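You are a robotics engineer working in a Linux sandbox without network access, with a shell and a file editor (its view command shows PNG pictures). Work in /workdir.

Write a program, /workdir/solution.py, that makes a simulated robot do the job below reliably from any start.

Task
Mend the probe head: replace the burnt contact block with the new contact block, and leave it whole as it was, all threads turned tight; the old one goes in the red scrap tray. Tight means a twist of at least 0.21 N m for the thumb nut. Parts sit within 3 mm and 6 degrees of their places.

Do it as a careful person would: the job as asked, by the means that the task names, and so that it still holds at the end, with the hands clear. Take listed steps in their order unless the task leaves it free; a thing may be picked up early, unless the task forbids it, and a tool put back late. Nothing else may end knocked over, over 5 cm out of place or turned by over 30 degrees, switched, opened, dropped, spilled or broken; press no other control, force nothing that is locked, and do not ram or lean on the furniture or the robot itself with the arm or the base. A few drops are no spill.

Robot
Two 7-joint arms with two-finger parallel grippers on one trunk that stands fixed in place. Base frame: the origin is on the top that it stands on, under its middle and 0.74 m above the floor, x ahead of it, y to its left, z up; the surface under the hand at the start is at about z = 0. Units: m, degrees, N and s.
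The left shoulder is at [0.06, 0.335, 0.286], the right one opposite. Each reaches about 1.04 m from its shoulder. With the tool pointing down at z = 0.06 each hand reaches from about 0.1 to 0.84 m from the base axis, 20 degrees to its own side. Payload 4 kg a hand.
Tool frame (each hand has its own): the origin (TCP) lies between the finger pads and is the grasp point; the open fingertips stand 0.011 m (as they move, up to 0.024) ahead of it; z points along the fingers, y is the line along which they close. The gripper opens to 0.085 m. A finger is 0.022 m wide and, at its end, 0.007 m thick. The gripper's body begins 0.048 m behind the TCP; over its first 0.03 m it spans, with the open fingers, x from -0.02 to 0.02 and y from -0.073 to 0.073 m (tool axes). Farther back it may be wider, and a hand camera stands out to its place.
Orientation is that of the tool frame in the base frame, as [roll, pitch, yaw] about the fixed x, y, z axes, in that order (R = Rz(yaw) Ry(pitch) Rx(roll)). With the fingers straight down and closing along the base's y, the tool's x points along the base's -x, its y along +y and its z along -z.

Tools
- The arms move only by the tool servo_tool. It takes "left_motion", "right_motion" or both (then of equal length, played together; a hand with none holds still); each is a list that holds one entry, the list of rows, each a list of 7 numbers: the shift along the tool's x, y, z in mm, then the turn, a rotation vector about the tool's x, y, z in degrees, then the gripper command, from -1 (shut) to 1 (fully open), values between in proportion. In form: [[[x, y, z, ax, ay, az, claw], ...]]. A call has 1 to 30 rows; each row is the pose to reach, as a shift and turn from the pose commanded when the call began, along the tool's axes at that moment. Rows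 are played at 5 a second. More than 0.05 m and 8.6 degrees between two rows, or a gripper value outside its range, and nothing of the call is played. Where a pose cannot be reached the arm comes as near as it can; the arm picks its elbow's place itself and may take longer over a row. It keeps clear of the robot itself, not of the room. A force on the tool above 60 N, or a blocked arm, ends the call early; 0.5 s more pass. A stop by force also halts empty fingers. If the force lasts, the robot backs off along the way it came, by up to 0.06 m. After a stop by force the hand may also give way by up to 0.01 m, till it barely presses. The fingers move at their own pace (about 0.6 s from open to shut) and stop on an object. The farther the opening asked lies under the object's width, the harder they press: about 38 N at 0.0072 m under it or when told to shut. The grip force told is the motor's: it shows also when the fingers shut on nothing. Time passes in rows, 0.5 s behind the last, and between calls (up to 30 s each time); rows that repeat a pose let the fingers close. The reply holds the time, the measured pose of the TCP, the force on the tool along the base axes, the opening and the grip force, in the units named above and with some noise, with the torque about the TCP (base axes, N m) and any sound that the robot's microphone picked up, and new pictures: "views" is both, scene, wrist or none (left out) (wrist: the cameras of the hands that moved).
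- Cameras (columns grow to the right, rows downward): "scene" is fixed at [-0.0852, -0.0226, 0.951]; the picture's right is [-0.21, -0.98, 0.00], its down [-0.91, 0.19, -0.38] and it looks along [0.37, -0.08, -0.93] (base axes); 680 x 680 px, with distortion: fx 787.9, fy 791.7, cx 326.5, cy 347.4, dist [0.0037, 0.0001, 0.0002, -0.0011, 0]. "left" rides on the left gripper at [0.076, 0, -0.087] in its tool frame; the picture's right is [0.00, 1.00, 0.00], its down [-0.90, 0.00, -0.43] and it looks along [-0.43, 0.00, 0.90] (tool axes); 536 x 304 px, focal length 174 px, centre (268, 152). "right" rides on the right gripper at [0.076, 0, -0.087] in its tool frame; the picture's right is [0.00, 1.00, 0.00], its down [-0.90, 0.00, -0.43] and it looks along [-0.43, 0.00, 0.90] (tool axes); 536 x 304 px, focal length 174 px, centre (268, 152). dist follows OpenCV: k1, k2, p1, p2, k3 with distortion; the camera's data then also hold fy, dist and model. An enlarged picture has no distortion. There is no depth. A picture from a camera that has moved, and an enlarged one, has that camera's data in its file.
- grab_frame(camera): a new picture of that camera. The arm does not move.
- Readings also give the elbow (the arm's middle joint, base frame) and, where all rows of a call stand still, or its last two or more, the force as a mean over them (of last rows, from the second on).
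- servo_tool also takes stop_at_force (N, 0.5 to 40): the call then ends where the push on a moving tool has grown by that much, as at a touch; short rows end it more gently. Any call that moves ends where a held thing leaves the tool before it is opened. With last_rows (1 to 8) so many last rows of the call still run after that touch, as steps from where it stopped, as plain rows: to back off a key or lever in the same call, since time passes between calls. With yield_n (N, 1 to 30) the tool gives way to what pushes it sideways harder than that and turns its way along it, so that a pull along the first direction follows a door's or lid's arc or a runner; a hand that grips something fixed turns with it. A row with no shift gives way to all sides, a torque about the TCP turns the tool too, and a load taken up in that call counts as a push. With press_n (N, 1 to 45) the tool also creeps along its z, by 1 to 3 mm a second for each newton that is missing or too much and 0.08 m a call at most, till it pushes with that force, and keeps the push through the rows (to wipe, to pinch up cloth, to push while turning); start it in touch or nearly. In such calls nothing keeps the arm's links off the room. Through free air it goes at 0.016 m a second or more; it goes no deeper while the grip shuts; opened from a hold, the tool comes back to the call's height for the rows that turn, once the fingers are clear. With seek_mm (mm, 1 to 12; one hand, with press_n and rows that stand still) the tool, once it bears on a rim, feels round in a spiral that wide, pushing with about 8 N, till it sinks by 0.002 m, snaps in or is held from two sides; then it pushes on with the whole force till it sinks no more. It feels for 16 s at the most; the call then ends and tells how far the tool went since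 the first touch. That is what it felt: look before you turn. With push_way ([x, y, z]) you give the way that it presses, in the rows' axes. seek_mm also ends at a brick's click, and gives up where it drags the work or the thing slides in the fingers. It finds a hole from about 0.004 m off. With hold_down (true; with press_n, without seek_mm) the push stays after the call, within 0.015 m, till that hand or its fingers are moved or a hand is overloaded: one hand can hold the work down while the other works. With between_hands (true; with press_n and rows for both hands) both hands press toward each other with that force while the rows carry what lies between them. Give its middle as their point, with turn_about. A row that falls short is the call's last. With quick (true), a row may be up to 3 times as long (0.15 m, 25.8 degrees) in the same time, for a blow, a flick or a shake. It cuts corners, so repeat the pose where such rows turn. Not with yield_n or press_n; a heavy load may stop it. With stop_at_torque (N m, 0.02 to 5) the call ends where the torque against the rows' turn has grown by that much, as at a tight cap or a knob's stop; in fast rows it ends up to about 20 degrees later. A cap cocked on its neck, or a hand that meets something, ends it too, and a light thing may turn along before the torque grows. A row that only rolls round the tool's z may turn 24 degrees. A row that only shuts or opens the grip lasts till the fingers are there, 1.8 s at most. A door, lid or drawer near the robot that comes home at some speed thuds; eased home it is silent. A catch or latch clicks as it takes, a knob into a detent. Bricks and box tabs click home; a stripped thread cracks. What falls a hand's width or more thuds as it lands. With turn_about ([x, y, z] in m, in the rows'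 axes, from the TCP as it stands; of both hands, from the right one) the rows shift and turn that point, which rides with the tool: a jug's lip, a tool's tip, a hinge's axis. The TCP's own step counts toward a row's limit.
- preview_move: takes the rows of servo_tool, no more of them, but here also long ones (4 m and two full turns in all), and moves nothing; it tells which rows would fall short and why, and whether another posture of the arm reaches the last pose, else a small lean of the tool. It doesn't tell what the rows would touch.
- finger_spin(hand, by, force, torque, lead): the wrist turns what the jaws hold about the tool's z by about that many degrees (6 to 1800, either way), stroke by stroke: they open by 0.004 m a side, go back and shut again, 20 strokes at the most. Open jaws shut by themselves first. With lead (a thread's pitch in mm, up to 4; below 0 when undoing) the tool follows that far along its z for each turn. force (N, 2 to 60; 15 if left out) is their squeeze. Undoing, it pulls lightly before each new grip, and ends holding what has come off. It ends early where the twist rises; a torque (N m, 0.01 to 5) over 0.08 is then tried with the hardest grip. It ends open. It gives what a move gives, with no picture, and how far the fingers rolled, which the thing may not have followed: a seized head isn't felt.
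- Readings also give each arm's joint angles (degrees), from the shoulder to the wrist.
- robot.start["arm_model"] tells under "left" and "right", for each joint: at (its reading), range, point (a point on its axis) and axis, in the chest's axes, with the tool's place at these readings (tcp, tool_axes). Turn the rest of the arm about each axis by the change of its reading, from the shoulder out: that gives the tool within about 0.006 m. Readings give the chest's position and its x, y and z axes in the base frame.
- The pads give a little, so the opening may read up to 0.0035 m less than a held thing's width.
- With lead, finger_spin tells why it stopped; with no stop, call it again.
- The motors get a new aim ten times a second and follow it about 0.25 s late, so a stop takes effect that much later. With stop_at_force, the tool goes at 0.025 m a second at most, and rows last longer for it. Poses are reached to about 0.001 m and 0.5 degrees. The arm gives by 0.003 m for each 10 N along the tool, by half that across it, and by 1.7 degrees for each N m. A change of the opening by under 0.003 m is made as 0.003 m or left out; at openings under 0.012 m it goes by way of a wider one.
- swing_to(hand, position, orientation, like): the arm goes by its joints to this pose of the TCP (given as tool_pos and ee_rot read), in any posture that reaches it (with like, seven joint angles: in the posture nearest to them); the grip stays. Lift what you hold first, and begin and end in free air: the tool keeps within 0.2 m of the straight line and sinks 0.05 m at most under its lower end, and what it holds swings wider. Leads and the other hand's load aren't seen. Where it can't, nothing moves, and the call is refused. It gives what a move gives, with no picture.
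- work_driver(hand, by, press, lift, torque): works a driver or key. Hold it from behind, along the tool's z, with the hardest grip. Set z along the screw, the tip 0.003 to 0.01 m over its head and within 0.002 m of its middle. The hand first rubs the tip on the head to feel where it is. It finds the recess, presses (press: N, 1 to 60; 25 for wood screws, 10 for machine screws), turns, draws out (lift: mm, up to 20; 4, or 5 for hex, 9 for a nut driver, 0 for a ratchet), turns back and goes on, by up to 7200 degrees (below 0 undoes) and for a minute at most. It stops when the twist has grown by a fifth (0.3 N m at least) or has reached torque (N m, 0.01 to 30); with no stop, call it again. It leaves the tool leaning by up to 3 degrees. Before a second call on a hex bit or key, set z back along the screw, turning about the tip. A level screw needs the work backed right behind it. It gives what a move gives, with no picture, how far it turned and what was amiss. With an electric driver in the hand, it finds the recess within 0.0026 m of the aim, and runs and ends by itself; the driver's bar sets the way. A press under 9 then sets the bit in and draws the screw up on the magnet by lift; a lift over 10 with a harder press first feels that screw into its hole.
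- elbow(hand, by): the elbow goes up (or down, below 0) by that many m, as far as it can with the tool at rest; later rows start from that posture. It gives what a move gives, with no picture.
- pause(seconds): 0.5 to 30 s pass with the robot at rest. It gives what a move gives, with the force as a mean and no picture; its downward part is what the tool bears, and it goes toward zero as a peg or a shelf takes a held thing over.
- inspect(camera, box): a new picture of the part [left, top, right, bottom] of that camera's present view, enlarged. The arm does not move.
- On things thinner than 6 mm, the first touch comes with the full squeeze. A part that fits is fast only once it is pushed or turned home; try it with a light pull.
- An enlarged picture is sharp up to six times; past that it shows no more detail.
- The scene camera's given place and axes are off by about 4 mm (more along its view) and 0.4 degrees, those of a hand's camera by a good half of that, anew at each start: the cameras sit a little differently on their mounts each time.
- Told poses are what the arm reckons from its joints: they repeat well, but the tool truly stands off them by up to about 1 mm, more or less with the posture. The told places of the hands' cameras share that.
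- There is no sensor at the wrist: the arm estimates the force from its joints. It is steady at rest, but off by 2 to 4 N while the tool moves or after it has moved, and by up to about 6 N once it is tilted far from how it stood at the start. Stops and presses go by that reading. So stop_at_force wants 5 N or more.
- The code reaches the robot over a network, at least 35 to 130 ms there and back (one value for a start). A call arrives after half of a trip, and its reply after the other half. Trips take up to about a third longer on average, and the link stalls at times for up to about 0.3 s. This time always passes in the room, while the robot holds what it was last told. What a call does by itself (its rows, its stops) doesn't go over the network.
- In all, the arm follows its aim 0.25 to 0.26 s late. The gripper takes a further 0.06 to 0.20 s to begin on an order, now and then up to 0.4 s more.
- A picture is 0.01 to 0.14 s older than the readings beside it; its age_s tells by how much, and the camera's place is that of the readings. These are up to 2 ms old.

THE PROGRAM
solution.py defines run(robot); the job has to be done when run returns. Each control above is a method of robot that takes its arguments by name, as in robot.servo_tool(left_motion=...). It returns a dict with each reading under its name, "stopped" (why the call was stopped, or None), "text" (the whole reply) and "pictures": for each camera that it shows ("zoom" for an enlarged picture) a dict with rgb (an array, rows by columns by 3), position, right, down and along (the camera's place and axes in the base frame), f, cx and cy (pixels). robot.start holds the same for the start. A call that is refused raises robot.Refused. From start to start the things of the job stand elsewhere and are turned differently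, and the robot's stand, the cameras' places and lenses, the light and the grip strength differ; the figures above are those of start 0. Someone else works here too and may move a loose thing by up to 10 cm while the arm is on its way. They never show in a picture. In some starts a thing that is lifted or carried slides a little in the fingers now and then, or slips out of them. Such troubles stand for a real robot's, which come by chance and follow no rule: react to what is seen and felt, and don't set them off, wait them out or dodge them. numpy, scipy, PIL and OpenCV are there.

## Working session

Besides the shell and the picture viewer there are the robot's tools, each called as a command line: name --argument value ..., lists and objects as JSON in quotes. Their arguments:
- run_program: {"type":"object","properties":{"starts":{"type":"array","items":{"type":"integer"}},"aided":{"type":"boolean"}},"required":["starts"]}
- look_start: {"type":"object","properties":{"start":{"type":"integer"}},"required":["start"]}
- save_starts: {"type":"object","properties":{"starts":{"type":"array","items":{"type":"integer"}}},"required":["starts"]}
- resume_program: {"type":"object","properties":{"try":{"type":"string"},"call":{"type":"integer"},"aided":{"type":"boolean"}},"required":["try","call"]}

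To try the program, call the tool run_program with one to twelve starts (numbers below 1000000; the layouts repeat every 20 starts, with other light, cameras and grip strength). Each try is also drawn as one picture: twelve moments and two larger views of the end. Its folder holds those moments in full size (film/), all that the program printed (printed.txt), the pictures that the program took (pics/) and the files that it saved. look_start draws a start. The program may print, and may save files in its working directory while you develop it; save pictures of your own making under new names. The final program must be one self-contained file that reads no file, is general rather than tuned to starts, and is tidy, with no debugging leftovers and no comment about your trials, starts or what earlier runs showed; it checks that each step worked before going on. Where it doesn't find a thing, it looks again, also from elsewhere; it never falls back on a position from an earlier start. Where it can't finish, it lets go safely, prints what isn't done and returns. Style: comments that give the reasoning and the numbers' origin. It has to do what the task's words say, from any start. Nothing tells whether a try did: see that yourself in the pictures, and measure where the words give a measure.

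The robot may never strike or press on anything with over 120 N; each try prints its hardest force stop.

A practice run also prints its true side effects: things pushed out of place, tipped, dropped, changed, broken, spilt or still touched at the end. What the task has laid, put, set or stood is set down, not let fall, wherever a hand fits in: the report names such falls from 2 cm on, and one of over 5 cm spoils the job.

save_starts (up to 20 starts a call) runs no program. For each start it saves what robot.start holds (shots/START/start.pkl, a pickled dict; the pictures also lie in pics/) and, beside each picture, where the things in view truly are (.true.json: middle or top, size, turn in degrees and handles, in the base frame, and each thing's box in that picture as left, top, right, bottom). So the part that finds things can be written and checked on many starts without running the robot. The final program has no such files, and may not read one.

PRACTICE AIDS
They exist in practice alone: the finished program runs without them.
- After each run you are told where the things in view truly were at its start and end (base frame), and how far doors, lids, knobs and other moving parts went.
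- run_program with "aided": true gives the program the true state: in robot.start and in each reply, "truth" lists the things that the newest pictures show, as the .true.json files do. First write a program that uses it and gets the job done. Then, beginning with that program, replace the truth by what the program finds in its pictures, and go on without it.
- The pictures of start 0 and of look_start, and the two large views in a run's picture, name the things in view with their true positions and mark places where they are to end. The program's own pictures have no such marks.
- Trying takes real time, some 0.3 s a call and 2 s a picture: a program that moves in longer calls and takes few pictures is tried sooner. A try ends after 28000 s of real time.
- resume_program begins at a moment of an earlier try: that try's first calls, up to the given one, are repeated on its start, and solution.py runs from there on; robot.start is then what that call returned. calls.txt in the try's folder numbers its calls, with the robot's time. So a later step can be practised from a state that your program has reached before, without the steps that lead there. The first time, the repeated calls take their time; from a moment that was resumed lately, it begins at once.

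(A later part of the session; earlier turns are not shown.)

run_program --starts '[0,5,10,4]' --aided true

```text
start 0: the program ran to its end; ended at 533 s after 311 calls; force stops 0; side effects: none; picture: runs/016_start0/film.png
truly, at the start (base frame, m): new contact block middle [0.157, -0.273, 0.017], turned -51.0 degrees; clamp plate middle [0.29, 0.033, 0.039], turned -101.0 degrees; thumb nut middle [0.299, 0.081, 0.05], turned -101.0 degrees; thumb nut middle [0.281, -0.014, 0.05], turned -101.0 degrees; burnt contact block middle [0.29, 0.033, 0.04], turned -101.0 degrees; red scrap tray top [0.341, -0.28, 0.004], turned -93.0 degrees; red scrap tray middle [0.341, -0.28, 0.015], turned -93.0 degrees; leaflet middle [0.596, -0.071, 0.133], turned -99.0 degrees
truly, at the end (base frame, m): new contact block middle [0.157, -0.273, 0.017], turned -51.0 degrees; clamp plate middle [0.233, -0.185, 0.009], turned -101.0 degrees; thumb nut middle [0.355, -0.031, 0.008], turned -34.0 degrees; thumb nut middle [0.364, 0.019, 0.008], turned -2.0 degrees; burnt contact block middle [0.342, -0.282, 0.021], turned -3.0 degrees; red scrap tray top [0.341, -0.28, 0.004], turned -93.0 degrees; red scrap tray middle [0.341, -0.28, 0.015], turned -93.0 degrees
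held thumb nut [ 0.1  0.2 -0.5] [-34.0, 0]
put [[0.355, -0.031, 0.008, -34.0, 0], [0.281, -0.014, 0.05, -101.0, 0]]
held thumb nut [ 0.4  1.7 -2.6] [-2.0, 1]
put [[0.355, -0.031, 0.008, -34.0, 0], [0.364, 0.019, 0.008, -2.0, 0]]
clamp plate [0.29, 0.033, 0.039, -100.0, 1]
held clamp plate [ 0.5 -0.6  1.1] [-101.0, 1]
put [[0.233, -0.185, 0.009, -101.0, 0]]
burnt contact block [0.29, 0.033, 0.041, -100.0, 0]
held burnt contact block [-1.3  0.1  0.5] [-3.0, 2]
put [[0.342, -0.282, 0.021, -3.0, 0]]
new contact block [0.157, -0.273, 0.017, -51.0, 0]
LOST t 512.8 p [ 0.1631 -0.2613  0.1047] rot [179.9, 0.2, -67.5] f [-1.4 -0.5  1. ] mz 0.22 gap 0.0 30.3 q3,7 -5.6 -15.5 []
new contact block [0.157, -0.273, 0.017, -51.0, 0]
LOST t 519.7 p [ 0.1618 -0.2646  0.1056] rot [179.9, 0.0, -76.6] f [-0.7  0.   1. ] mz 0.09 gap 0.0 30.2 q3,7 -7.9 -7.8 []
new contact block [0.157, -0.273, 0.017, -51.0, 0]
LOST t 526.5 p [ 0.1609 -0.2656  0.1045] rot [179.9, 0.0, -78.4] f [ 0.2  0.6 -0.5] mz 0.21 gap 0.0 30.5 q3,7 -8.4 -6.3 []
new contact block [0.157, -0.273, 0.017, -51.0, 0]
LOST t 533.2 p [ 0.1604 -0.2658  0.1047] rot [-180.0, 0.2, -77.8] f [-1.   0.3  0.5] mz 0.12 gap 0.0 30.0 q3,7 -8.2 -7.0 []

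start 5: the program ran to its end; ended at 945 s after 629 calls; force stops 0; side effects: none; picture: runs/016_start5/film.png
truly, at the start (base frame, m): new contact block middle [0.219, -0.007, 0.017], turned 112.0 degrees; clamp plate middle [0.349, 0.056, 0.039], turned -100.0 degrees; thumb nut middle [0.357, 0.104, 0.05], turned -100.0 degrees; thumb nut middle [0.341, 0.009, 0.05], turned -100.0 degrees; burnt contact block middle [0.349, 0.056, 0.04], turned -100.0 degrees; red scrap tray top [0.44, -0.291, 0.004], turned -69.0 degrees; leaflet middle [0.591, 0.127, 0.133], turned -83.0 degrees; red scrap tray middle [0.44, -0.291, 0.015], turned -69.0 degrees
truly, at the end (base frame, m): new contact block middle [0.349, 0.056, 0.04], turned 80.0 degrees; clamp plate middle [0.35, 0.056, 0.039], turned -100.0 degrees; thumb nut middle [0.357, 0.104, 0.05], turned 160.0 degrees; thumb nut middle [0.341, 0.009, 0.05], turned 176.0 degrees; burnt contact block middle [0.44, -0.29, 0.021], turned -159.0 degrees; red scrap tray top [0.44, -0.291, 0.004], turned -69.0 degrees; leaflet middle [0.591, 0.127, 0.133], turned -83.0 degrees; red scrap tray middle [0.44, -0.291, 0.015], turned -69.0 degrees
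 plate [0.349, 0.056, 0.039, -100.0, 0]
held clamp plate [-0.5  0.2 -0.1] [-100.0, 0]
put [[0.295, -0.162, 0.009, -100.0, 0]]
burnt contact block [0.349, 0.056, 0.041, -100.0, 0]
held burnt contact block [ 0.1  0.4 -0.4] [-159.0, 0]
put [[0.44, -0.29, 0.021, -159.0, 0]]
new contact block [0.219, -0.007, 0.017, 112.0, 0]
held new contact block [-0.8 -0.4 -0.8] [80.0, 0]
put [[0.349, 0.056, 0.041, 80.0, 0]]
clamp plate [0.295, -0.162, 0.009, -100.0, 0]
held clamp plate [-1.   0.9 -0.8] [-100.0, 1]
put [[0.348, 0.057, 0.039, -100.0, 0]]
thumb nut [0.43, 0.092, 0.008, -123.0, 0]
held thumb nut [-0.6  0.2 -7.2] [-2.0, 7]
on stud [0.357, 0.103, 0.057, -2.0, 6] 0.0813
run down [0.357, 0.104, 0.051, -132.0, 0]
thumb nut [0.424, 0.043, 0.008, 15.0, 0]
held thumb nut [ 0.6 -0.8 -6.5] [148.0, 1]
on stud [0.341, 0.009, 0.056, 148.0, 0] 0.0807
run down [0.341, 0.009, 0.05, 43.0, 0]
curve 47.7 -132.0 -15/-16/0.00/280 -29/-30/-0.01/280 -45/-45/-0.01/280 -60/-60/-0.01/280 -75/-75/-0.10/280 -90/-90/0.01/280 -105/-105/-0.04/280 -120/-121/-0.06/280 -135/-136/0.00/280 -150/-151/0.01/280 -165/-166/0.04/280 -179/-180/0.03/280 164/165/0.03/280 149/150/-0.04/280
curve 48.3 43.0 -14/-15/0.05/280 -30/-30/-0.02/280 -44/-45/-0.06/280 -59/-60/-0.06/280 -74/-75/-0.08/280 -89/-90/-0.06/280 -105/-105/-0.02/280 -119/-120/-0.02/280 -135/-135/0.00/280 -149/-150/0.06/280 -164/-165/0.04/280 179/-180/-0.03/280 165/165/-0.03/280 150/150/0.09/280
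curve 47.1 18.0 -15/-9/-0.02/260 -30/-23/0.01/260 -45/-38/0.07/260 -60/-53/0.11/260 -75/-68/0.11/260 -90/-83/0.13/255 -104/-98/0.07/255 -119/-113/0.10/255 -134/-127/0.10/255 -149/-142/0.20/260 -164/-156/0.21/260 -179/-171/0.44/260 165/175/0.38/260 150/161/0.66/260
curve 47.2 -167.0 -13/-3/0.72/263 -29/-9/0.42/277 -44/-10/0.12/277 -60/-10/-0.07/260 -74/-10/0.38/272 -90/-10/-0.23/277 -105/-10/-0.24/260 -119/-11/0.27/272 -134/-11/0.11/277 -150/-11/-0.16/263 -163/-11/0.42/272 -179/-12/0.13/280 164/-12/-0.40/263 150/-12/0.39/272
curve 48.1 179.0 -13/-4/0.45/263 -29/-15/0.49/269 -44/-15/0.17/280 -60/-15/-0.29/269 -74/-16/0.48/269 -89/-16/0.27/280 -105/-16/-0.16/272 -119/-17/0.53/263 -134/-17/0.28/280 -150/-17/-0.10/272 -164/-18/0.51/263 -179/-19/0.22/280 164/-19/-0.09/272 150/-19/0.63/263
curve 48.0 -179.0 -14/-1/0.50/269 -29/-1/0.24/280 -45/-1/-0.14/269 -58/-2/0.44/263 -74/-2/-0.11/280 -90/-2/-0.20/272 -104/-3/0.35/263 -119/-3/0.36/280 -135/-3/-0.10/272 -148/-4/0.50/263 -164/-4/0.22/277 179/-4/-0.15/272 166/-5/0.49/260 150/-5/0.32/277
real 725.6152040958405

start 10: the program ran to its end; ended at 912 s after 609 calls; force stops 0; side effects: none; picture: runs/016_start10/film.png
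truly, at the start (base frame, m): new contact block middle [0.435, 0.235, 0.017], turned -145.0 degrees; clamp plate middle [0.308, 0.187, 0.039], turned -89.0 degrees; thumb nut middle [0.307, 0.235, 0.05], turned -89.0 degrees; thumb nut middle [0.309, 0.139, 0.05], turned -89.0 degrees; burnt contact block middle [0.308, 0.187, 0.04], turned -89.0 degrees; red scrap tray top [0.525, -0.1, 0.004], turned -111.0 degrees; leaflet middle [0.606, 0.301, 0.133], turned -87.0 degrees; red scrap tray middle [0.525, -0.1, 0.015], turned -111.0 degrees
truly, at the end (base frame, m): new contact block middle [0.308, 0.188, 0.04], turned -89.0 degrees; clamp plate middle [0.309, 0.188, 0.039], turned -89.0 degrees; thumb nut middle [0.307, 0.235, 0.05], turned 109.0 degrees; thumb nut middle [0.309, 0.139, 0.05], turned -50.0 degrees; burnt contact block middle [0.525, -0.099, 0.021], turned 159.0 degrees; red scrap tray top [0.525, -0.1, 0.004], turned -111.0 degrees; leaflet middle [0.606, 0.301, 0.133], turned -87.0 degrees; red scrap tray middle [0.525, -0.1, 0.015], turned -111.0 degrees
0.223, 0.186, 0.008, -172.0, 0]]
clamp plate [0.308, 0.187, 0.039, -88.0, 0]
held clamp plate [-0.1  0.8  0.2] [-89.0, 1]
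put [[0.297, -0.037, 0.009, -89.0, 0]]
burnt contact block [0.308, 0.187, 0.041, -88.0, 0]
held burnt contact block [-0.6  0.4 -1.2] [159.0, 0]
put [[0.525, -0.099, 0.021, 159.0, 0]]
new contact block [0.435, 0.235, 0.017, -145.0, 0]
held new contact block [ 0.3  1.5 -0.6] [-89.0, 1]
put [[0.308, 0.187, 0.041, -89.0, 0]]
clamp plate [0.297, -0.037, 0.009, -89.0, 0]
held clamp plate [ 0.2  0.3 -0.1] [-89.0, 0]
put [[0.308, 0.187, 0.039, -89.0, 0]]
thumb nut [0.222, 0.236, 0.008, -172.0, 0]
held thumb nut [0.9 1.2 1.9] [-61.0, 1]
on stud [0.307, 0.235, 0.057, -61.0, 1] 0.074
run down [0.307, 0.235, 0.051, -167.0, 0]
thumb nut [0.223, 0.186, 0.008, -172.0, 0]
held thumb nut [0.7 0.9 1.3] [-66.0, 0]
on stud [0.309, 0.139, 0.056, -65.0, 0] 0.0731
run down [0.309, 0.139, 0.05, 175.0, 0]
curve 46.8 -167.0 -15/-7/0.13/258 -30/-22/0.09/258 -45/-37/0.02/258 -60/-52/-0.05/258 -75/-67/0.02/258 -90/-82/0.06/258 -105/-97/0.07/258 -120/-112/0.14/258 -135/-127/0.25/258 -150/-142/0.09/258 -165/-157/-0.03/258 179/-172/-0.05/258 164/173/0.01/255 150/158/0.08/255
curve 46.4 175.0 -15/-22/-0.02/258 -30/-37/-0.11/258 -45/-52/0.00/258 -59/-67/-0.03/258 -75/-82/-0.02/258 -90/-98/0.09/258 -105/-112/0.06/258 -119/-127/0.06/255 -135/-142/0.00/255 -150/-158/-0.01/255 -165/-172/0.08/255 179/173/0.01/255 165/158/0.12/255 150/143/0.21/258
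curve 47.0 -9.0 -15/-20/0.08/258 -29/-35/0.16/258 -44/-50/0.13/258 -59/-65/0.17/258 -74/-80/0.18/258 -89/-95/0.07/258 -104/-110/0.12/258 -119/-125/0.11/258 -134/-140/0.12/258 -149/-155/0.30/258 -164/-170/0.31/258 -179/175/0.21/258 165/160/0.34/258 151/146/0.52/258
curve 46.7 -41.0 -15/0/-0.13/269 -28/-1/0.52/269 -44/-1/0.42/279 -60/-1/-0.11/272 -74/-2/0.71/265 -89/-2/0.11/279 -105/-2/-0.29/272 -118/-3/0.44/265 -134/-3/0.06/279 -150/-3/-0.11/272 -164/-4/0.42/265 -179/-4/0.24/275 164/-5/-0.08/272 150/-5/0.41/258
curve 46.7 137.0 -15/0/-0.12/269 -29/-4/0.44/258 -44/-19/0.48/265 -59/-23/0.36/275 -75/-23/-0.02/275 -89/-23/0.21/258 -104/-27/0.52/272 -119/-27/0.08/279 -135/-27/-0.17/265 -149/-27/0.42/272 -164/-28/0.23/279 179/-28/-0.23/265 165/-28/0.34/272 150/-28/0.21/279
curve 46.3 -46.0 -15/0/-0.06/269 -29/0/0.56/269 -44/-1/0.16/279 -60/-1/-0.32/269 -74/-1/0.53/269 -89/-2/0.19/279 -105/-2/-0.23/272 -119/-2/0.51/265 -134/-3/0.26/279 -150/-3/-0.07/272 -163/-3/0.62/265 -179/-4/0.34/275 164/-4/-0.10/272 151/-4/0.53/258
real 712.55353474617

start 4: the program ran to its end; ended at 905 s after 621 calls; force stops 0; side effects: none; picture: runs/016_start4/film.png
truly, at the start (base frame, m): new contact block middle [0.094, 0.092, 0.017], turned 156.0 degrees; clamp plate middle [0.343, 0.18, 0.039], turned -102.0 degrees; thumb nut middle [0.353, 0.227, 0.05], turned -102.0 degrees; thumb nut middle [0.333, 0.133, 0.05], turned -102.0 degrees; burnt contact block middle [0.343, 0.18, 0.04], turned -102.0 degrees; red scrap tray top [0.453, -0.142, 0.004], turned -97.0 degrees; leaflet middle [0.584, 0.18, 0.133], turned -82.0 degrees; red scrap tray middle [0.453, -0.142, 0.015], turned -97.0 degrees
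truly, at the end (base frame, m): new contact block middle [0.343, 0.18, 0.04], turned 78.0 degrees; clamp plate middle [0.344, 0.181, 0.039], turned -102.0 degrees; thumb nut middle [0.353, 0.227, 0.05], turned 61.0 degrees; thumb nut middle [0.333, 0.133, 0.05], turned -54.0 degrees; burnt contact block middle [0.453, -0.142, 0.021], turned 173.0 degrees; red scrap tray top [0.453, -0.142, 0.004], turned -97.0 degrees; leaflet middle [0.584, 0.18, 0.133], turned -82.0 degrees; red scrap tray middle [0.453, -0.142, 0.015], turned -97.0 degrees
 0], [0.416, 0.165, 0.008, 179.0, 0]]
clamp plate [0.343, 0.181, 0.039, -102.0, 0]
held clamp plate [0.  0.1 0.3] [-101.0, 1]
put [[0.282, -0.036, 0.009, -102.0, 0]]
burnt contact block [0.343, 0.18, 0.041, -102.0, 0]
held burnt contact block [-0.4  0.2 -3.6] [173.0, 0]
put [[0.453, -0.142, 0.021, 173.0, 0]]
new contact block [0.094, 0.092, 0.017, 156.0, 0]
held new contact block [-0.4 -0.1 -4.2] [78.0, 0]
put [[0.343, 0.18, 0.041, 78.0, 0]]
clamp plate [0.282, -0.036, 0.009, -102.0, 0]
held clamp plate [ 0.2  0.8 -0.2] [-102.0, 0]
put [[0.343, 0.181, 0.039, -102.0, 0]]
thumb nut [0.427, 0.213, 0.008, 101.0, 0]
held thumb nut [ 1.   0.1 -5. ] [-110.0, 1]
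on stud [0.354, 0.227, 0.058, -110.0, 1] 0.0806
run down [0.353, 0.227, 0.051, 130.0, 0]
thumb nut [0.416, 0.165, 0.008, 179.0, 0]
held thumb nut [ 1.6  0.2 -4.6] [-68.0, 0]
on stud [0.333, 0.133, 0.056, -68.0, 0] 0.0789
run down [0.333, 0.133, 0.05, 171.0, 0]
curve 41.7 130.0 -15/-15/0.15/280 -30/-30/0.05/280 -44/-44/0.07/280 -59/-60/0.17/280 -74/-74/0.13/280 -89/-89/0.13/280 -104/-104/0.12/280 -120/-120/-0.02/280 -134/-134/0.08/280 -150/-150/0.27/280 -165/-165/0.28/280 -179/-179/0.16/280 164/165/0.06/280 150/151/0.18/280
curve 42.0 171.0 -14/-15/0.11/268 -30/-30/0.22/268 -44/-45/0.13/268 -60/-60/0.09/268 -75/-76/0.23/268 -90/-91/0.29/268 -105/-106/0.16/268 -119/-122/0.18/268 -135/-138/0.11/268 -150/-156/0.11/260 -165/-171/0.13/260 -180/175/0.33/260 165/160/0.25/260 150/145/0.31/260
curve 42.5 -79.0 -14/-9/0.19/260 -29/-24/0.14/260 -44/-39/0.09/260 -59/-54/0.31/260 -74/-68/0.13/260 -89/-83/0.23/260 -104/-98/0.20/260 -119/-113/0.28/256 -134/-127/0.30/256 -149/-142/0.34/256 -164/-157/0.26/260 -179/-171/0.71/260 165/175/0.46/260 150/161/0.82/260
curve 42.0 -44.0 -15/0/-0.07/268 -28/-1/0.79/268 -44/-1/0.51/280 -60/-1/0.10/272 -74/-2/0.67/264 -89/-2/0.24/280 -105/-2/0.03/272 -119/-3/0.62/264 -134/-3/0.29/280 -149/-3/-0.08/272 -164/-4/0.34/264 -179/-5/0.28/276 164/-5/-0.01/272 151/-5/0.62/260
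curve 42.2 82.0 -14/-1/0.34/280 -29/-1/0.12/272 -43/-4/0.55/260 -58/-17/0.71/264 -74/-18/0.42/280 -89/-18/0.14/272 -103/-19/0.79/264 -119/-19/0.20/276 -134/-19/0.24/272 -148/-20/0.62/260 -164/-20/0.37/276 -179/-20/0.09/276 166/-21/0.43/260 150/-21/0.38/276
curve 41.7 -49.0 -14/0/0.09/268 -29/-1/0.39/268 -44/-1/0.39/280 -60/-1/-0.05/272 -74/-2/0.81/268 -89/-2/0.40/280 -105/-2/-0.06/272 -118/-3/0.64/264 -134/-3/0.45/280 -150/-3/0.27/272 -164/-4/0.43/264 -179/-4/0.52/276 165/-4/0.10/272 151/-5/0.59/260
real 698.8757326602936
```

```bash
cd /workdir; ls -la runs/016*/data.pkl; grep -h -v "^curve" runs/016_start0/printed.txt | cut -c1-200; grep LOST runs/016*/printed.txt | cut -c1-400
```

```text
-rw-r--r-- 1 agent agent 42992869 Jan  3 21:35 runs/016_start0/data.pkl
-rw-r--r-- 1 agent agent 53783517 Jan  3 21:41 runs/016_start10/data.pkl
-rw-r--r-- 1 agent agent 56238381 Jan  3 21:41 runs/016_start4/data.pkl
-rw-r--r-- 1 agent agent 54767429 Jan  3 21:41 runs/016_start5/data.pkl
held thumb nut [ 0.1  0.2 -0.5] [-34.0, 0]
put [[0.355, -0.031, 0.008, -34.0, 0], [0.281, -0.014, 0.05, -101.0, 0]]
held thumb nut [ 0.4  1.7 -2.6] [-2.0, 1]
put [[0.355, -0.031, 0.008, -34.0, 0], [0.364, 0.019, 0.008, -2.0, 0]]
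clamp plate [0.29, 0.033, 0.039, -100.0, 1]
held clamp plate [ 0.5 -0.6  1.1] [-101.0, 1]
put [[0.233, -0.185, 0.009, -101.0, 0]]
burnt contact block [0.29, 0.033, 0.041, -100.0, 0]
held burnt contact block [-1.3  0.1  0.5] [-3.0, 2]
put [[0.342, -0.282, 0.021, -3.0, 0]]
new contact block [0.157, -0.273, 0.017, -51.0, 0]
LOST t 512.8 p [ 0.1631 -0.2613  0.1047] rot [179.9, 0.2, -67.5] f [-1.4 -0.5  1. ] mz 0.22 gap 0.0 30.3 q3,7 -5.6 -15.5 []
new contact block [0.157, -0.273, 0.017, -51.0, 0]
LOST t 519.7 p [ 0.1618 -0.2646  0.1056] rot [179.9, 0.0, -76.6] f [-0.7  0.   1. ] mz 0.09 gap 0.0 30.2 q3,7 -7.9 -7.8 []
new contact block [0.157, -0.273, 0.017, -51.0, 0]
LOST t 526.5 p [ 0.1609 -0.2656  0.1045] rot [179.9, 0.0, -78.4] f [ 0.2  0.6 -0.5] mz 0.21 gap 0.0 30.5 q3,7 -8.4 -6.3 []
new contact block [0.157, -0.273, 0.017, -51.0, 0]
LOST t 533.2 p [ 0.1604 -0.2658  0.1047] rot [-180.0, 0.2, -77.8] f [-1.   0.3  0.5] mz 0.12 gap 0.0 30.0 q3,7 -8.2 -7.0 []
runs/016_start0/printed.txt:LOST t 512.8 p [ 0.1631 -0.2613  0.1047] rot [179.9, 0.2, -67.5] f [-1.4 -0.5  1. ] mz 0.22 gap 0.0 30.3 q3,7 -5.6 -15.5 []
runs/016_start0/printed.txt:LOST t 519.7 p [ 0.1618 -0.2646  0.1056] rot [179.9, 0.0, -76.6] f [-0.7  0.   1. ] mz 0.09 gap 0.0 30.2 q3,7 -7.9 -7.8 []
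runs/016_start0/printed.txt:LOST t 526.5 p [ 0.1609 -0.2656  0.1045] rot [179.9, 0.0, -78.4] f [ 0.2  0.6 -0.5] mz 0.21 gap 0.0 30.5 q3,7 -8.4 -6.3 []
runs/016_start0/printed.txt:LOST t 533.2 p [ 0.1604 -0.2658  0.1047] rot [-180.0, 0.2, -77.8] f [-1.   0.3  0.5] mz 0.12 gap 0.0 30.0 q3,7 -8.2 -7.0 []
runs/016_start4/printed.txt:LOST t 186.1 p [0.4067 0.2172 0.1048] rot [-179.8, 0.0, 102.6] f [-1.6 -0.2  1.3] mz 0.14 gap 0.0 33.9 q3,7 7.9 48.8 ['stopped in row 9 (right hand): the held thing left the tool; the comma']
```

```bash
cd /workdir; ls -la . dev runs; ls -la runs/016_start4 runs/015_start0; cat dev/lib1.py
```

```text
.:
total 44
drwxr-xr-x  7 agent agent 4096 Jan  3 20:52 .
drwxr-xr-x 22 root  root  4096 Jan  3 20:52 ..
drwxr-xr-x  2 agent agent 4096 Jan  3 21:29 dev
-rw-r--r--  1 agent agent  661 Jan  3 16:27 mont.py
drwxr-xr-x  2 agent agent 4096 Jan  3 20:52 pics
drwxr-xr-x 21 agent agent 4096 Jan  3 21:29 runs
drwxr-xr-x 21 agent agent 4096 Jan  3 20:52 shots
-rw-r--r--  1 agent agent 9934 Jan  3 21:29 solution.py
drwxr-xr-x  3 agent agent 4096 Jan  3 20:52 start0

dev:
total 64
drwxr-xr-x 2 agent agent 4096 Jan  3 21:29 .
drwxr-xr-x 7 agent agent 4096 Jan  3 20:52 ..
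-rw-r--r-- 1 agent agent  822 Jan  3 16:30 e1.py
-rw-r--r-- 1 agent agent  834 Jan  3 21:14 e10.py
-rw-r--r-- 1 agent agent 6474 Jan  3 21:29 e11.py
-rw-r--r-- 1 agent agent  485 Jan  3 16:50 e2.py
-rw-r--r-- 1 agent agent 1428 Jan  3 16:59 e3.py
-rw-r--r-- 1 agent agent 2259 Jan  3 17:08 e4.py
-rw-r--r-- 1 agent agent 1711 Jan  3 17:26 e5.py
-rw-r--r-- 1 agent agent  713 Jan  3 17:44 e6.py
-rw-r--r-- 1 agent agent 1268 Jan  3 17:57 e7.py
-rw-r--r-- 1 agent agent  999 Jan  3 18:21 e8.py
-rw-r--r-- 1 agent agent 1669 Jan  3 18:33 e9.py
-rw-r--r-- 1 agent agent 2902 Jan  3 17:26 lib0.py
-rw-r--r-- 1 agent agent 3460 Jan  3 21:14 lib1.py

runs:
total 84
drwxr-xr-x 21 agent agent 4096 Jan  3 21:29 .
drwxr-xr-x  7 agent agent 4096 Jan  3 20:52 ..
drwxr-xr-x  2 agent agent 4096 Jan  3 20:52 003_start10
drwxr-xr-x  2 agent agent 4096 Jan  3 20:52 004_start3
drwxr-xr-x  2 agent agent 4096 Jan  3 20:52 005_start3
drwxr-xr-x  2 agent agent 4096 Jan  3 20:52 006_start3
drwxr-xr-x  2 agent agent 4096 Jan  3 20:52 007_start3
drwxr-xr-x  2 agent agent 4096 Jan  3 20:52 008_start3
drwxr-xr-x  2 agent agent 4096 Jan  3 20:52 009_start3
drwxr-xr-x  2 agent agent 4096 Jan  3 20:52 010_start3
drwxr-xr-x  2 agent agent 4096 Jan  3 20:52 011_start3
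drwxr-xr-x  2 agent agent 4096 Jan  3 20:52 012_start3
drwxr-xr-x  2 agent agent 4096 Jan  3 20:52 013_start3
drwxr-xr-x  4 agent agent 4096 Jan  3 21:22 014_start3
drwxr-xr-x  4 agent agent 4096 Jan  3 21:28 015_start0
drwxr-xr-x  4 agent agent 4096 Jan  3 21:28 015_start10
drwxr-xr-x  4 agent agent 4096 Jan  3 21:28 015_start5
drwxr-xr-x  4 agent agent 4096 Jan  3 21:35 016_start0
drwxr-xr-x  4 agent agent 4096 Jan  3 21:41 016_start10
drwxr-xr-x  4 agent agent 4096 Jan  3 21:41 016_start4
drwxr-xr-x  4 agent agent 4096 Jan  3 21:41 016_start5
runs/015_start0:
total 10976
drwxr-xr-x  4 agent agent     4096 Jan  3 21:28 .
drwxr-xr-x 21 agent agent     4096 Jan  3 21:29 ..
-rw-r--r--  1 agent agent     3078 Jan  1  1970 calls.txt
-rw-r--r--  1 agent agent 10132683 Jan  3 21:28 data.pkl
drwxr-xr-x  2 agent agent     4096 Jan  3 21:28 film
-rw-r--r--  1 agent agent  1066706 Jan  1  1970 film.png
drwxr-xr-x  2 agent agent     4096 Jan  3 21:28 pics
-rw-r--r--  1 agent agent     1713 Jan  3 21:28 printed.txt
-rw-r--r--  1 agent agent    10119 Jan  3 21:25 solution.py

runs/016_start4:
total 56056
drwxr-xr-x  4 agent agent     4096 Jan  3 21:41 .
drwxr-xr-x 21 agent agent     4096 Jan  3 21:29 ..
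-rw-r--r--  1 agent agent    13570 Jan  1  1970 calls.txt
-rw-r--r--  1 agent agent 56238381 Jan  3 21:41 data.pkl
drwxr-xr-x  2 agent agent     4096 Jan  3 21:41 film
-rw-r--r--  1 agent agent  1087136 Jan  1  1970 film.png
drwxr-xr-x  2 agent agent    20480 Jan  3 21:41 pics
-rw-r--r--  1 agent agent     2920 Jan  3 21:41 printed.txt
-rw-r--r--  1 agent agent     9934 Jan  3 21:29 solution.py
import numpy as np, pickle, time
from scipy.spatial.transform import Rotation as Rot
def wrap(a,period=360.0): return (a+period/2)%period-period/2
def rot(v): return Rot.from_rotvec(np.asarray(v,float),degrees=True).as_matrix()
def down(yaw,tilt=0): return rot([0,0,yaw])@np.diag([1.,-1,-1])@rot([0,tilt,0])
def split(R):
    ax=np.cross([0,0,-1.],R[:,2]); s=np.linalg.norm(ax)
    lean=ax/s*np.degrees(np.arctan2(s,-R[2,2])) if s>1e-9 else np.zeros(3)
    x=(rot(-lean)@R)[:,0]
    return lean,np.degrees(np.arctan2(x[1],x[0]))
DATA=[]
def keep(tag,a,r):
    DATA.append(dict(tag=tag,side=a.side,p=a.p,R=a.R,gap=a.gap,pics=r['pictures'],truth=r.get('truth')))
    return r
def dump(): pickle.dump(DATA,open('data.pkl','wb'))
def ex(L): return [l for l in L['text'].split('\n') if not l.startswith(('left','right','chest','clock'))]
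def truth(r,name): return [t for t in r['truth'] if t['name']==name and 'centre' in t]
def tt(r,name): return [t['centre']+[t['yaw'],t['tilt']] for t in truth(r,name)]
class Arm:
    def __init__(s,robot,side):
        s.r=robot;s.side=side;s.claw=1;s.take(robot.start); s.sh=np.array([0.06,0.33 if side=='left' else -0.33])
        s.claw=-1 if robot.start[side+'_finger_force']>5 else min(1,s.gap/0.085*2-1)
    def take(s,r):
        s.last=r
        s.p=np.array(r[s.side+'_tool_pos']);s.R=Rot.from_euler('xyz',r[s.side+'_ee_rot'],degrees=True).as_matrix()
        s.f=np.array(r[s.side+'_contact_force']);s.gap=r[s.side+'_finger_gap'];s.q=r[s.side+'_joint angles']; s.m=r[s.side+'_moment']
        return r
    def show(s,tag=''):
        r=s.last
        print(tag,'t',r['clock'],'p',s.p,'rot',r[s.side+'_ee_rot'],'f',s.f,'mz',s.m[2],'gap',s.gap,r[s.side+'_finger_force'],'q3,7',s.q[2],s.q[6],[e[:70] for e in ex(r)])
    def rows(s,rows,**k):
        return s.take(s.r.servo_tool(**{s.side+'_motion':[[list(map(float,x)) for x in rows]]},**k))
    def az(s,p): return np.degrees(np.arctan2(p[1]-s.sh[1],p[0]-s.sh[0]))
    def rel(s):
        q7=s.q[6]*(-1 if s.side=='left' else 1)
        return q7+wrap(split(s.R)[1]-s.az(s.p)-q7)
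    def move(s,p,R=None,gap=None,step=0.03,hold=1,**k):
        if gap is not None: s.claw=float(np.clip(gap/0.085*2-1,-1,1))
        R=s.R if R is None else R; p=np.array(p,float)
        l0,_=split(s.R); l1,y1=split(R); r0=s.rel(); r1=wrap(y1-s.az(p)); a0=s.az(s.p)
        dy=r1-r0+wrap(s.az(p)-a0)
        n=max(1,int(np.ceil(max(np.linalg.norm(p-s.p)/step,(abs(dy)+np.linalg.norm(l1-l0))/8))))
        poses=[(s.p+(p-s.p)*t,rot(l0+(l1-l0)*t)@down(a0+r0+dy*t)) for t in np.arange(1,n+1)/n]
        poses+=[poses[-1]]*hold
        p0,R0=s.p,s.R
        while poses:
            ch,poses=poses[:22],poses[22:]
            r=s.rows([[*(R0.T@(q-p0)*1000),*Rot.from_matrix(R0.T@Q).as_rotvec(degrees=True),s.claw] for q,Q in ch],**k)
            if r['stopped']: break
            p0,R0=ch[-1]
        return r
    def grip(s,gap,n=1):
        s.claw=float(np.clip(gap/0.085*2-1,-1,1))
        return s.rows([[0,0,0,0,0,0,s.claw]]*n)
    def zoom(s,P,half=45,tag=None):
        c=s.p+s.R@np.array([0.076,0,-0.087]);d=s.R.T@(np.array(P)-c)
        z=d@[-0.43,0,0.903];u=268+174*d[1]/z;v=152+174*(d@[-0.903,0,-0.43])/z
        h=half*304/536; u=np.clip(u,half,536-half); v=np.clip(v,h,304-h)
        r=s.r.inspect(camera=s.side,box=[int(u-half),int(v-h),int(u+half),int(v+h)])
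        return keep(tag,s,r) if tag else r
    def frame(s,tag): return keep(tag,s,s.r.grab_frame(camera=s.side))
```

```bash
cd /workdir; cat dev/e11.py; cat shots/0/pics/000_scene.true.json | head -c 3000
```

```text
def run(robot):
    try: job(robot)
    finally: dump()
def job(robot):
    T=robot.start; t0=time.time()
    pl=truth(T,'clamp plate')[0]; c=np.array(pl['centre']); yaw=pl['yaw']
    u=rot([0,0,yaw])[:,0]; v=rot([0,0,yaw])[:,1]
    arms=[Arm(robot,'left'),Arm(robot,'right')]
    B=tt(T,'new contact block')[0]; TR=tt(T,'red scrap tray')[0]
    a,b=sorted(arms,key=lambda a:max(abs(np.linalg.norm(np.array(P[:2])-a.sh)-0.48) for P in (c+u*.05,c-u*.05,B,TR)))
    keep('start',a,T)
    for x in arms: x.move([x.p[0],x.p[1],0.38])
    az=50*np.sign(b.sh[1]); b.move([*(b.sh+0.3*rot([0,0,az])[:2,0]),0.42],down(az))
    keep('scene',a,robot.grab_frame(camera='scene'))
    def Y(P,y,per): z=a.az(P); return z+wrap(y-z,per)
    a.move([c[0],c[1],0.38],down(a.az(c))); a.frame('high')
    for rel in (-90,0,90):
        a.move([c[0],c[1],0.13],down(a.az(c)+rel),hold=2); a.zoom(c,100,'cal'); a.frame('calwide')
    # approach test
    N=[c-u*0.048,c+u*0.048]
    for n in N:
        R=down(Y(n,yaw,90)); tgt=np.array([n[0],n[1],0.09]); a.move(tgt+[0,0,0.02],R,gap=0.04); a.move(tgt,R,step=0.005); o=[]
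        for k in range(4):
            e=a.R.T@(tgt-a.p)*1000; w=Rot.from_matrix(a.R.T@R).as_rotvec(degrees=True); o.append(np.round([*e,w[2]],1).tolist())
            a.rows([[e[0],e[1],e[2]-z,*w,a.claw] for z in (6,6,3,0,0)])
    def nut(n): return min(tt(a.zoom(n,130),'thumb nut'),key=lambda t:np.hypot(t[0]-n[0],t[1]-n[1]))
    def curve(n,steps,d):
        a.move([a.p[0],a.p[1],0.10],gap=0.04); a.move([n[0],n[1],0.10],down(a.az(n)+np.sign(d)*70))
        y=a.az(n)+np.sign(d)*70; t=nut(n); y+=wrap(t[3]-y,30)
        a.move([n[0],n[1],0.068],down(y),step=0.01); a.grip(0); out=[]; F=a.last[a.side+'_finger_force']
        for k in range(steps):
            a.rows([[0,0,0,0,0,d/2,-1]]+[[0,0,0,0,0,d,-1]]*2); L=a.last
            out.append('%d/%d/%.2f/%d%s'%(wrap(split(a.R)[1]-y),wrap(nut(n)[3]-t[3]),a.m[2],round(a.gap*1e4),ex(L) or ''))
        print('curve',F,t[3],' '.join(out)); a.grip(0.04); a.zoom(n,45,'nut_open')
    pass
    def carry(name,near,zg,yoff,per,w,dest,dyaw,dper,dz,held=False):
        for k in range(4):
            if not held:
                a.move([a.p[0],a.p[1],0.12],gap=0.085); a.move([near[0],near[1],0.12],down(a.az(near)))
                ts=tt(a.frame(name+' wide'),name) or tt(robot.grab_frame(camera='scene'),name)
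                t=min([t for t in ts if name!='thumb nut' or t[2]<0.045],key=lambda t:np.hypot(t[0]-near[0],t[1]-near[1])); P=np.array(t[:3]); print(name,t)
                a.zoom(P,75 if w>0.035 else 45,name+' look')
                if t[4]>10: return False
                R=down(Y(P,t[3]+yoff,per))
                a.move([P[0],P[1],P[2]+0.07],R,gap=w+0.02); a.zoom(P,130 if w>0.035 else 45,name+' hover')
                a.move([P[0],P[1],P[2]+zg],R,step=0.01); a.zoom(P,130 if w>0.035 else 60,name+' at'); a.grip(0); a.zoom(P,130 if w>0.035 else 60,name+' gripped')
            held=False; R=down(Y(dest,dyaw,dper)); ok=True
            for p,RR,st in (([a.p[0],a.p[1],0.105],None,0.01),([dest[0],dest[1],0.105],R,0.03),([dest[0],dest[1],dest[2]+zg+dz],R,0.01)):
                a.move(p,RR,step=st)
                if a.last['stopped'] or a.gap<w-0.004: a.show('LOST'); near=a.p.copy(); ok=False; break
            if not ok: continue
            H=a.p-[0,0,zg]; a.frame(name+' held wide'); a.zoom(H,130,name+' held mid'); r=a.zoom(H,55,name+' held')
            t=min(tt(r,name),key=lambda t:np.linalg.norm(t[:3]-H)); print('held',name,np.round((t[:3]-H)*1000,1),t[3:])
            e=np.array(t[:3])-H; e=e*(abs(e)>0.0012)
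            a.move([dest[0]-e[0],dest[1]-e[1],a.p[2]],R,step=0.005)
            a.move([dest[0]-e[0],dest[1]-e[1],dest[2]+zg-0.005],R,step=0.002,stop_at_force=6); a.zoom(dest,130 if w>0.035 else 55,name+' down'); return True
    def release(name,P,w):
        a.grip(w+0.014); a.move([a.p[0],a.p[1],0.12],step=0.02); print('put',tt(a.zoom(P,100,name+' put'),name))
    spots=sorted([c+u*i-v*j for i,j in ((-.05,.085),(0,.085),(.05,.085),(-.05,-.075),(0,-.075),(.05,-.075))],key=lambda P:-min(np.linalg.norm(P[:2]-B[:2]),np.linalg.norm(P[:2])-0.1,np.linalg.norm(P[:2]-a.sh)-0.2))
    park=[]
    for n in N:
        a.move([a.p[0],a.p[1],0.10],gap=0.04); a.move([n[0],n[1],0.10],down(a.az(n)-120)); t=nut(n)
        y=a.az(n)-120; y+=wrap(t[3]-y,30)
        for k in range(14):
            z=0.068+k*0.00067
            a.move([n[0],n[1],z],down(y),step=0.01); 
            if k%3==0: a.zoom(n,45,'nut_open')
            a.grip(0); z0=a.p[2]
            a.rows([[0,0,-.67*i/20,0,0,-12*i,-1] for i in range(1,21)]+[[0,0,-.67-d,0,0,-240,-1] for d in (1.5,3,3)])
            if a.p[2]-z0>0.0027 and a.f[2]>-4: break
            a.rows([[0,0,3,0,0,0,-1]]); a.grip(0.038)
        P=[s for s in spots if all(np.linalg.norm(s[:2]-q[:2])>0.045 for q in park)][0]*[1,1,0]+[0,0,0.008]; park.append(P)
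        if not carry('thumb nut',n,0.018,0,30,0.027,P,yaw,180,0.012,True): return
        release('thumb nut',P,0.027)
    a.move([c[0],c[1],0.13],down(a.az(c)),gap=0.085); a.zoom(c,100,'nonuts')
    PP=(c+u*0.224-v*0.015)*[1,1,0]+[0,0,0.009]
    if not carry('clamp plate',c,0.02,0,180,0.04,PP,yaw,180,0.012): return
    release('clamp plate',PP,0.04)
    if not carry('burnt contact block',c,0.0225,0,180,0.016,[TR[0],TR[1],0.021],TR[3]+90,180,0.015): return
    release('burnt contact block',TR[:3],0.016); a.frame('tray')
    for rel in (-90,0,90):
        a.move([c[0],c[1],0.10],down(a.az(c)+rel),gap=0.085,hold=2); a.zoom(c,120,'bare'); a.zoom(c-[0,0,.015],45,'bare0'); a.zoom(N[0],45,'bare1'); a.zoom(N[1],45,'bare2')
    if not carry('new contact block',B,0.0225,0,180,0.016,c+[0,0,0.002],yaw,180,0.012): return
    release('new contact block',c,0.016)
    if not carry('clamp plate',PP,0.02,0,180,0.04,c,yaw,180,0.026): return
    release('clamp plate',c,0.04)
    for n,P in zip(N,park):
        if not carry('thumb nut',P,0.018,0,30,0.027,[n[0],n[1],0.056],a.az(n)+120,360,0.012): return
        y=split(a.R)[1]; z0=a.p[2]; print('on stud',nut(n),z0)
        for k in range(8):
            a.rows([[0,0,.67*i/20,0,0,12*i,-1] for i in range(1,21)]); a.grip(0.038)
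            a.move([n[0],n[1],z0-0.00067*(k+1)],down(y)); 
            if k<7: a.grip(0)
        print('run down',nut(n))
    for rnd in range(3):
        for n in N: curve(n,14,15)
    a.move([a.p[0],a.p[1],0.13]); a.move([c[0],c[1],0.13],down(a.az(c)),gap=0.085); a.zoom(c,100,'final')
    print('real',time.time()-t0)
{"time_s": 0.0, "things": [{"name": "new contact block", "centre": [0.157, -0.273, 0.017], "size": [0.048, 0.028, 0.033], "yaw": -51.0, "tilt": 0, "foot_top_z": [0.0, 0.033], "box": [463, 408, 505, 453]}, {"name": "clamp plate", "centre": [0.29, 0.033, 0.039], "size": [0.128, 0.04, 0.006], "yaw": -101.0, "tilt": 0, "foot_top_z": [0.036, 0.042], "box": [166, 352, 271, 387]}, {"name": "thumb nut", "centre": [0.299, 0.081, 0.05], "size": [0.028, 0.028, 0.016], "yaw": -101.0, "tilt": 0, "foot_top_z": [0.042, 0.058], "box": [166, 354, 190, 379]}, {"name": "thumb nut", "centre": [0.281, -0.014, 0.05], "size": [0.028, 0.028, 0.016], "yaw": -101.0, "tilt": 0, "foot_top_z": [0.042, 0.058], "box": [245, 352, 269, 378]}, {"name": "burnt contact block", "centre": [0.29, 0.033, 0.04], "size": [0.048, 0.028, 0.033], "yaw": -101.0, "tilt": 0, "foot_top_z": [0.024, 0.057], "box": [203, 360, 234, 376]}, {"name": "red scrap tray", "top": [0.341, -0.28, 0.004], "size": [0.124, 0.094], "yaw": -93.0}, {"name": "red scrap tray", "centre": [0.341, -0.28, 0.015], "size": [0.14, 0.11, 0.03], "yaw": -93.0, "tilt": 0, "foot_top_z": [0.0, 0.03], "box": [392, 247, 514, 342]}, {"name": "leaflet", "centre": [0.596, -0.071, 0.133], "size": [0.42, 0.193, 0.265], "yaw": -99.0, "tilt": 0, "foot_top_z": [0.0, 0.265], "box": [66, -9, 425, 234]}]}
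```

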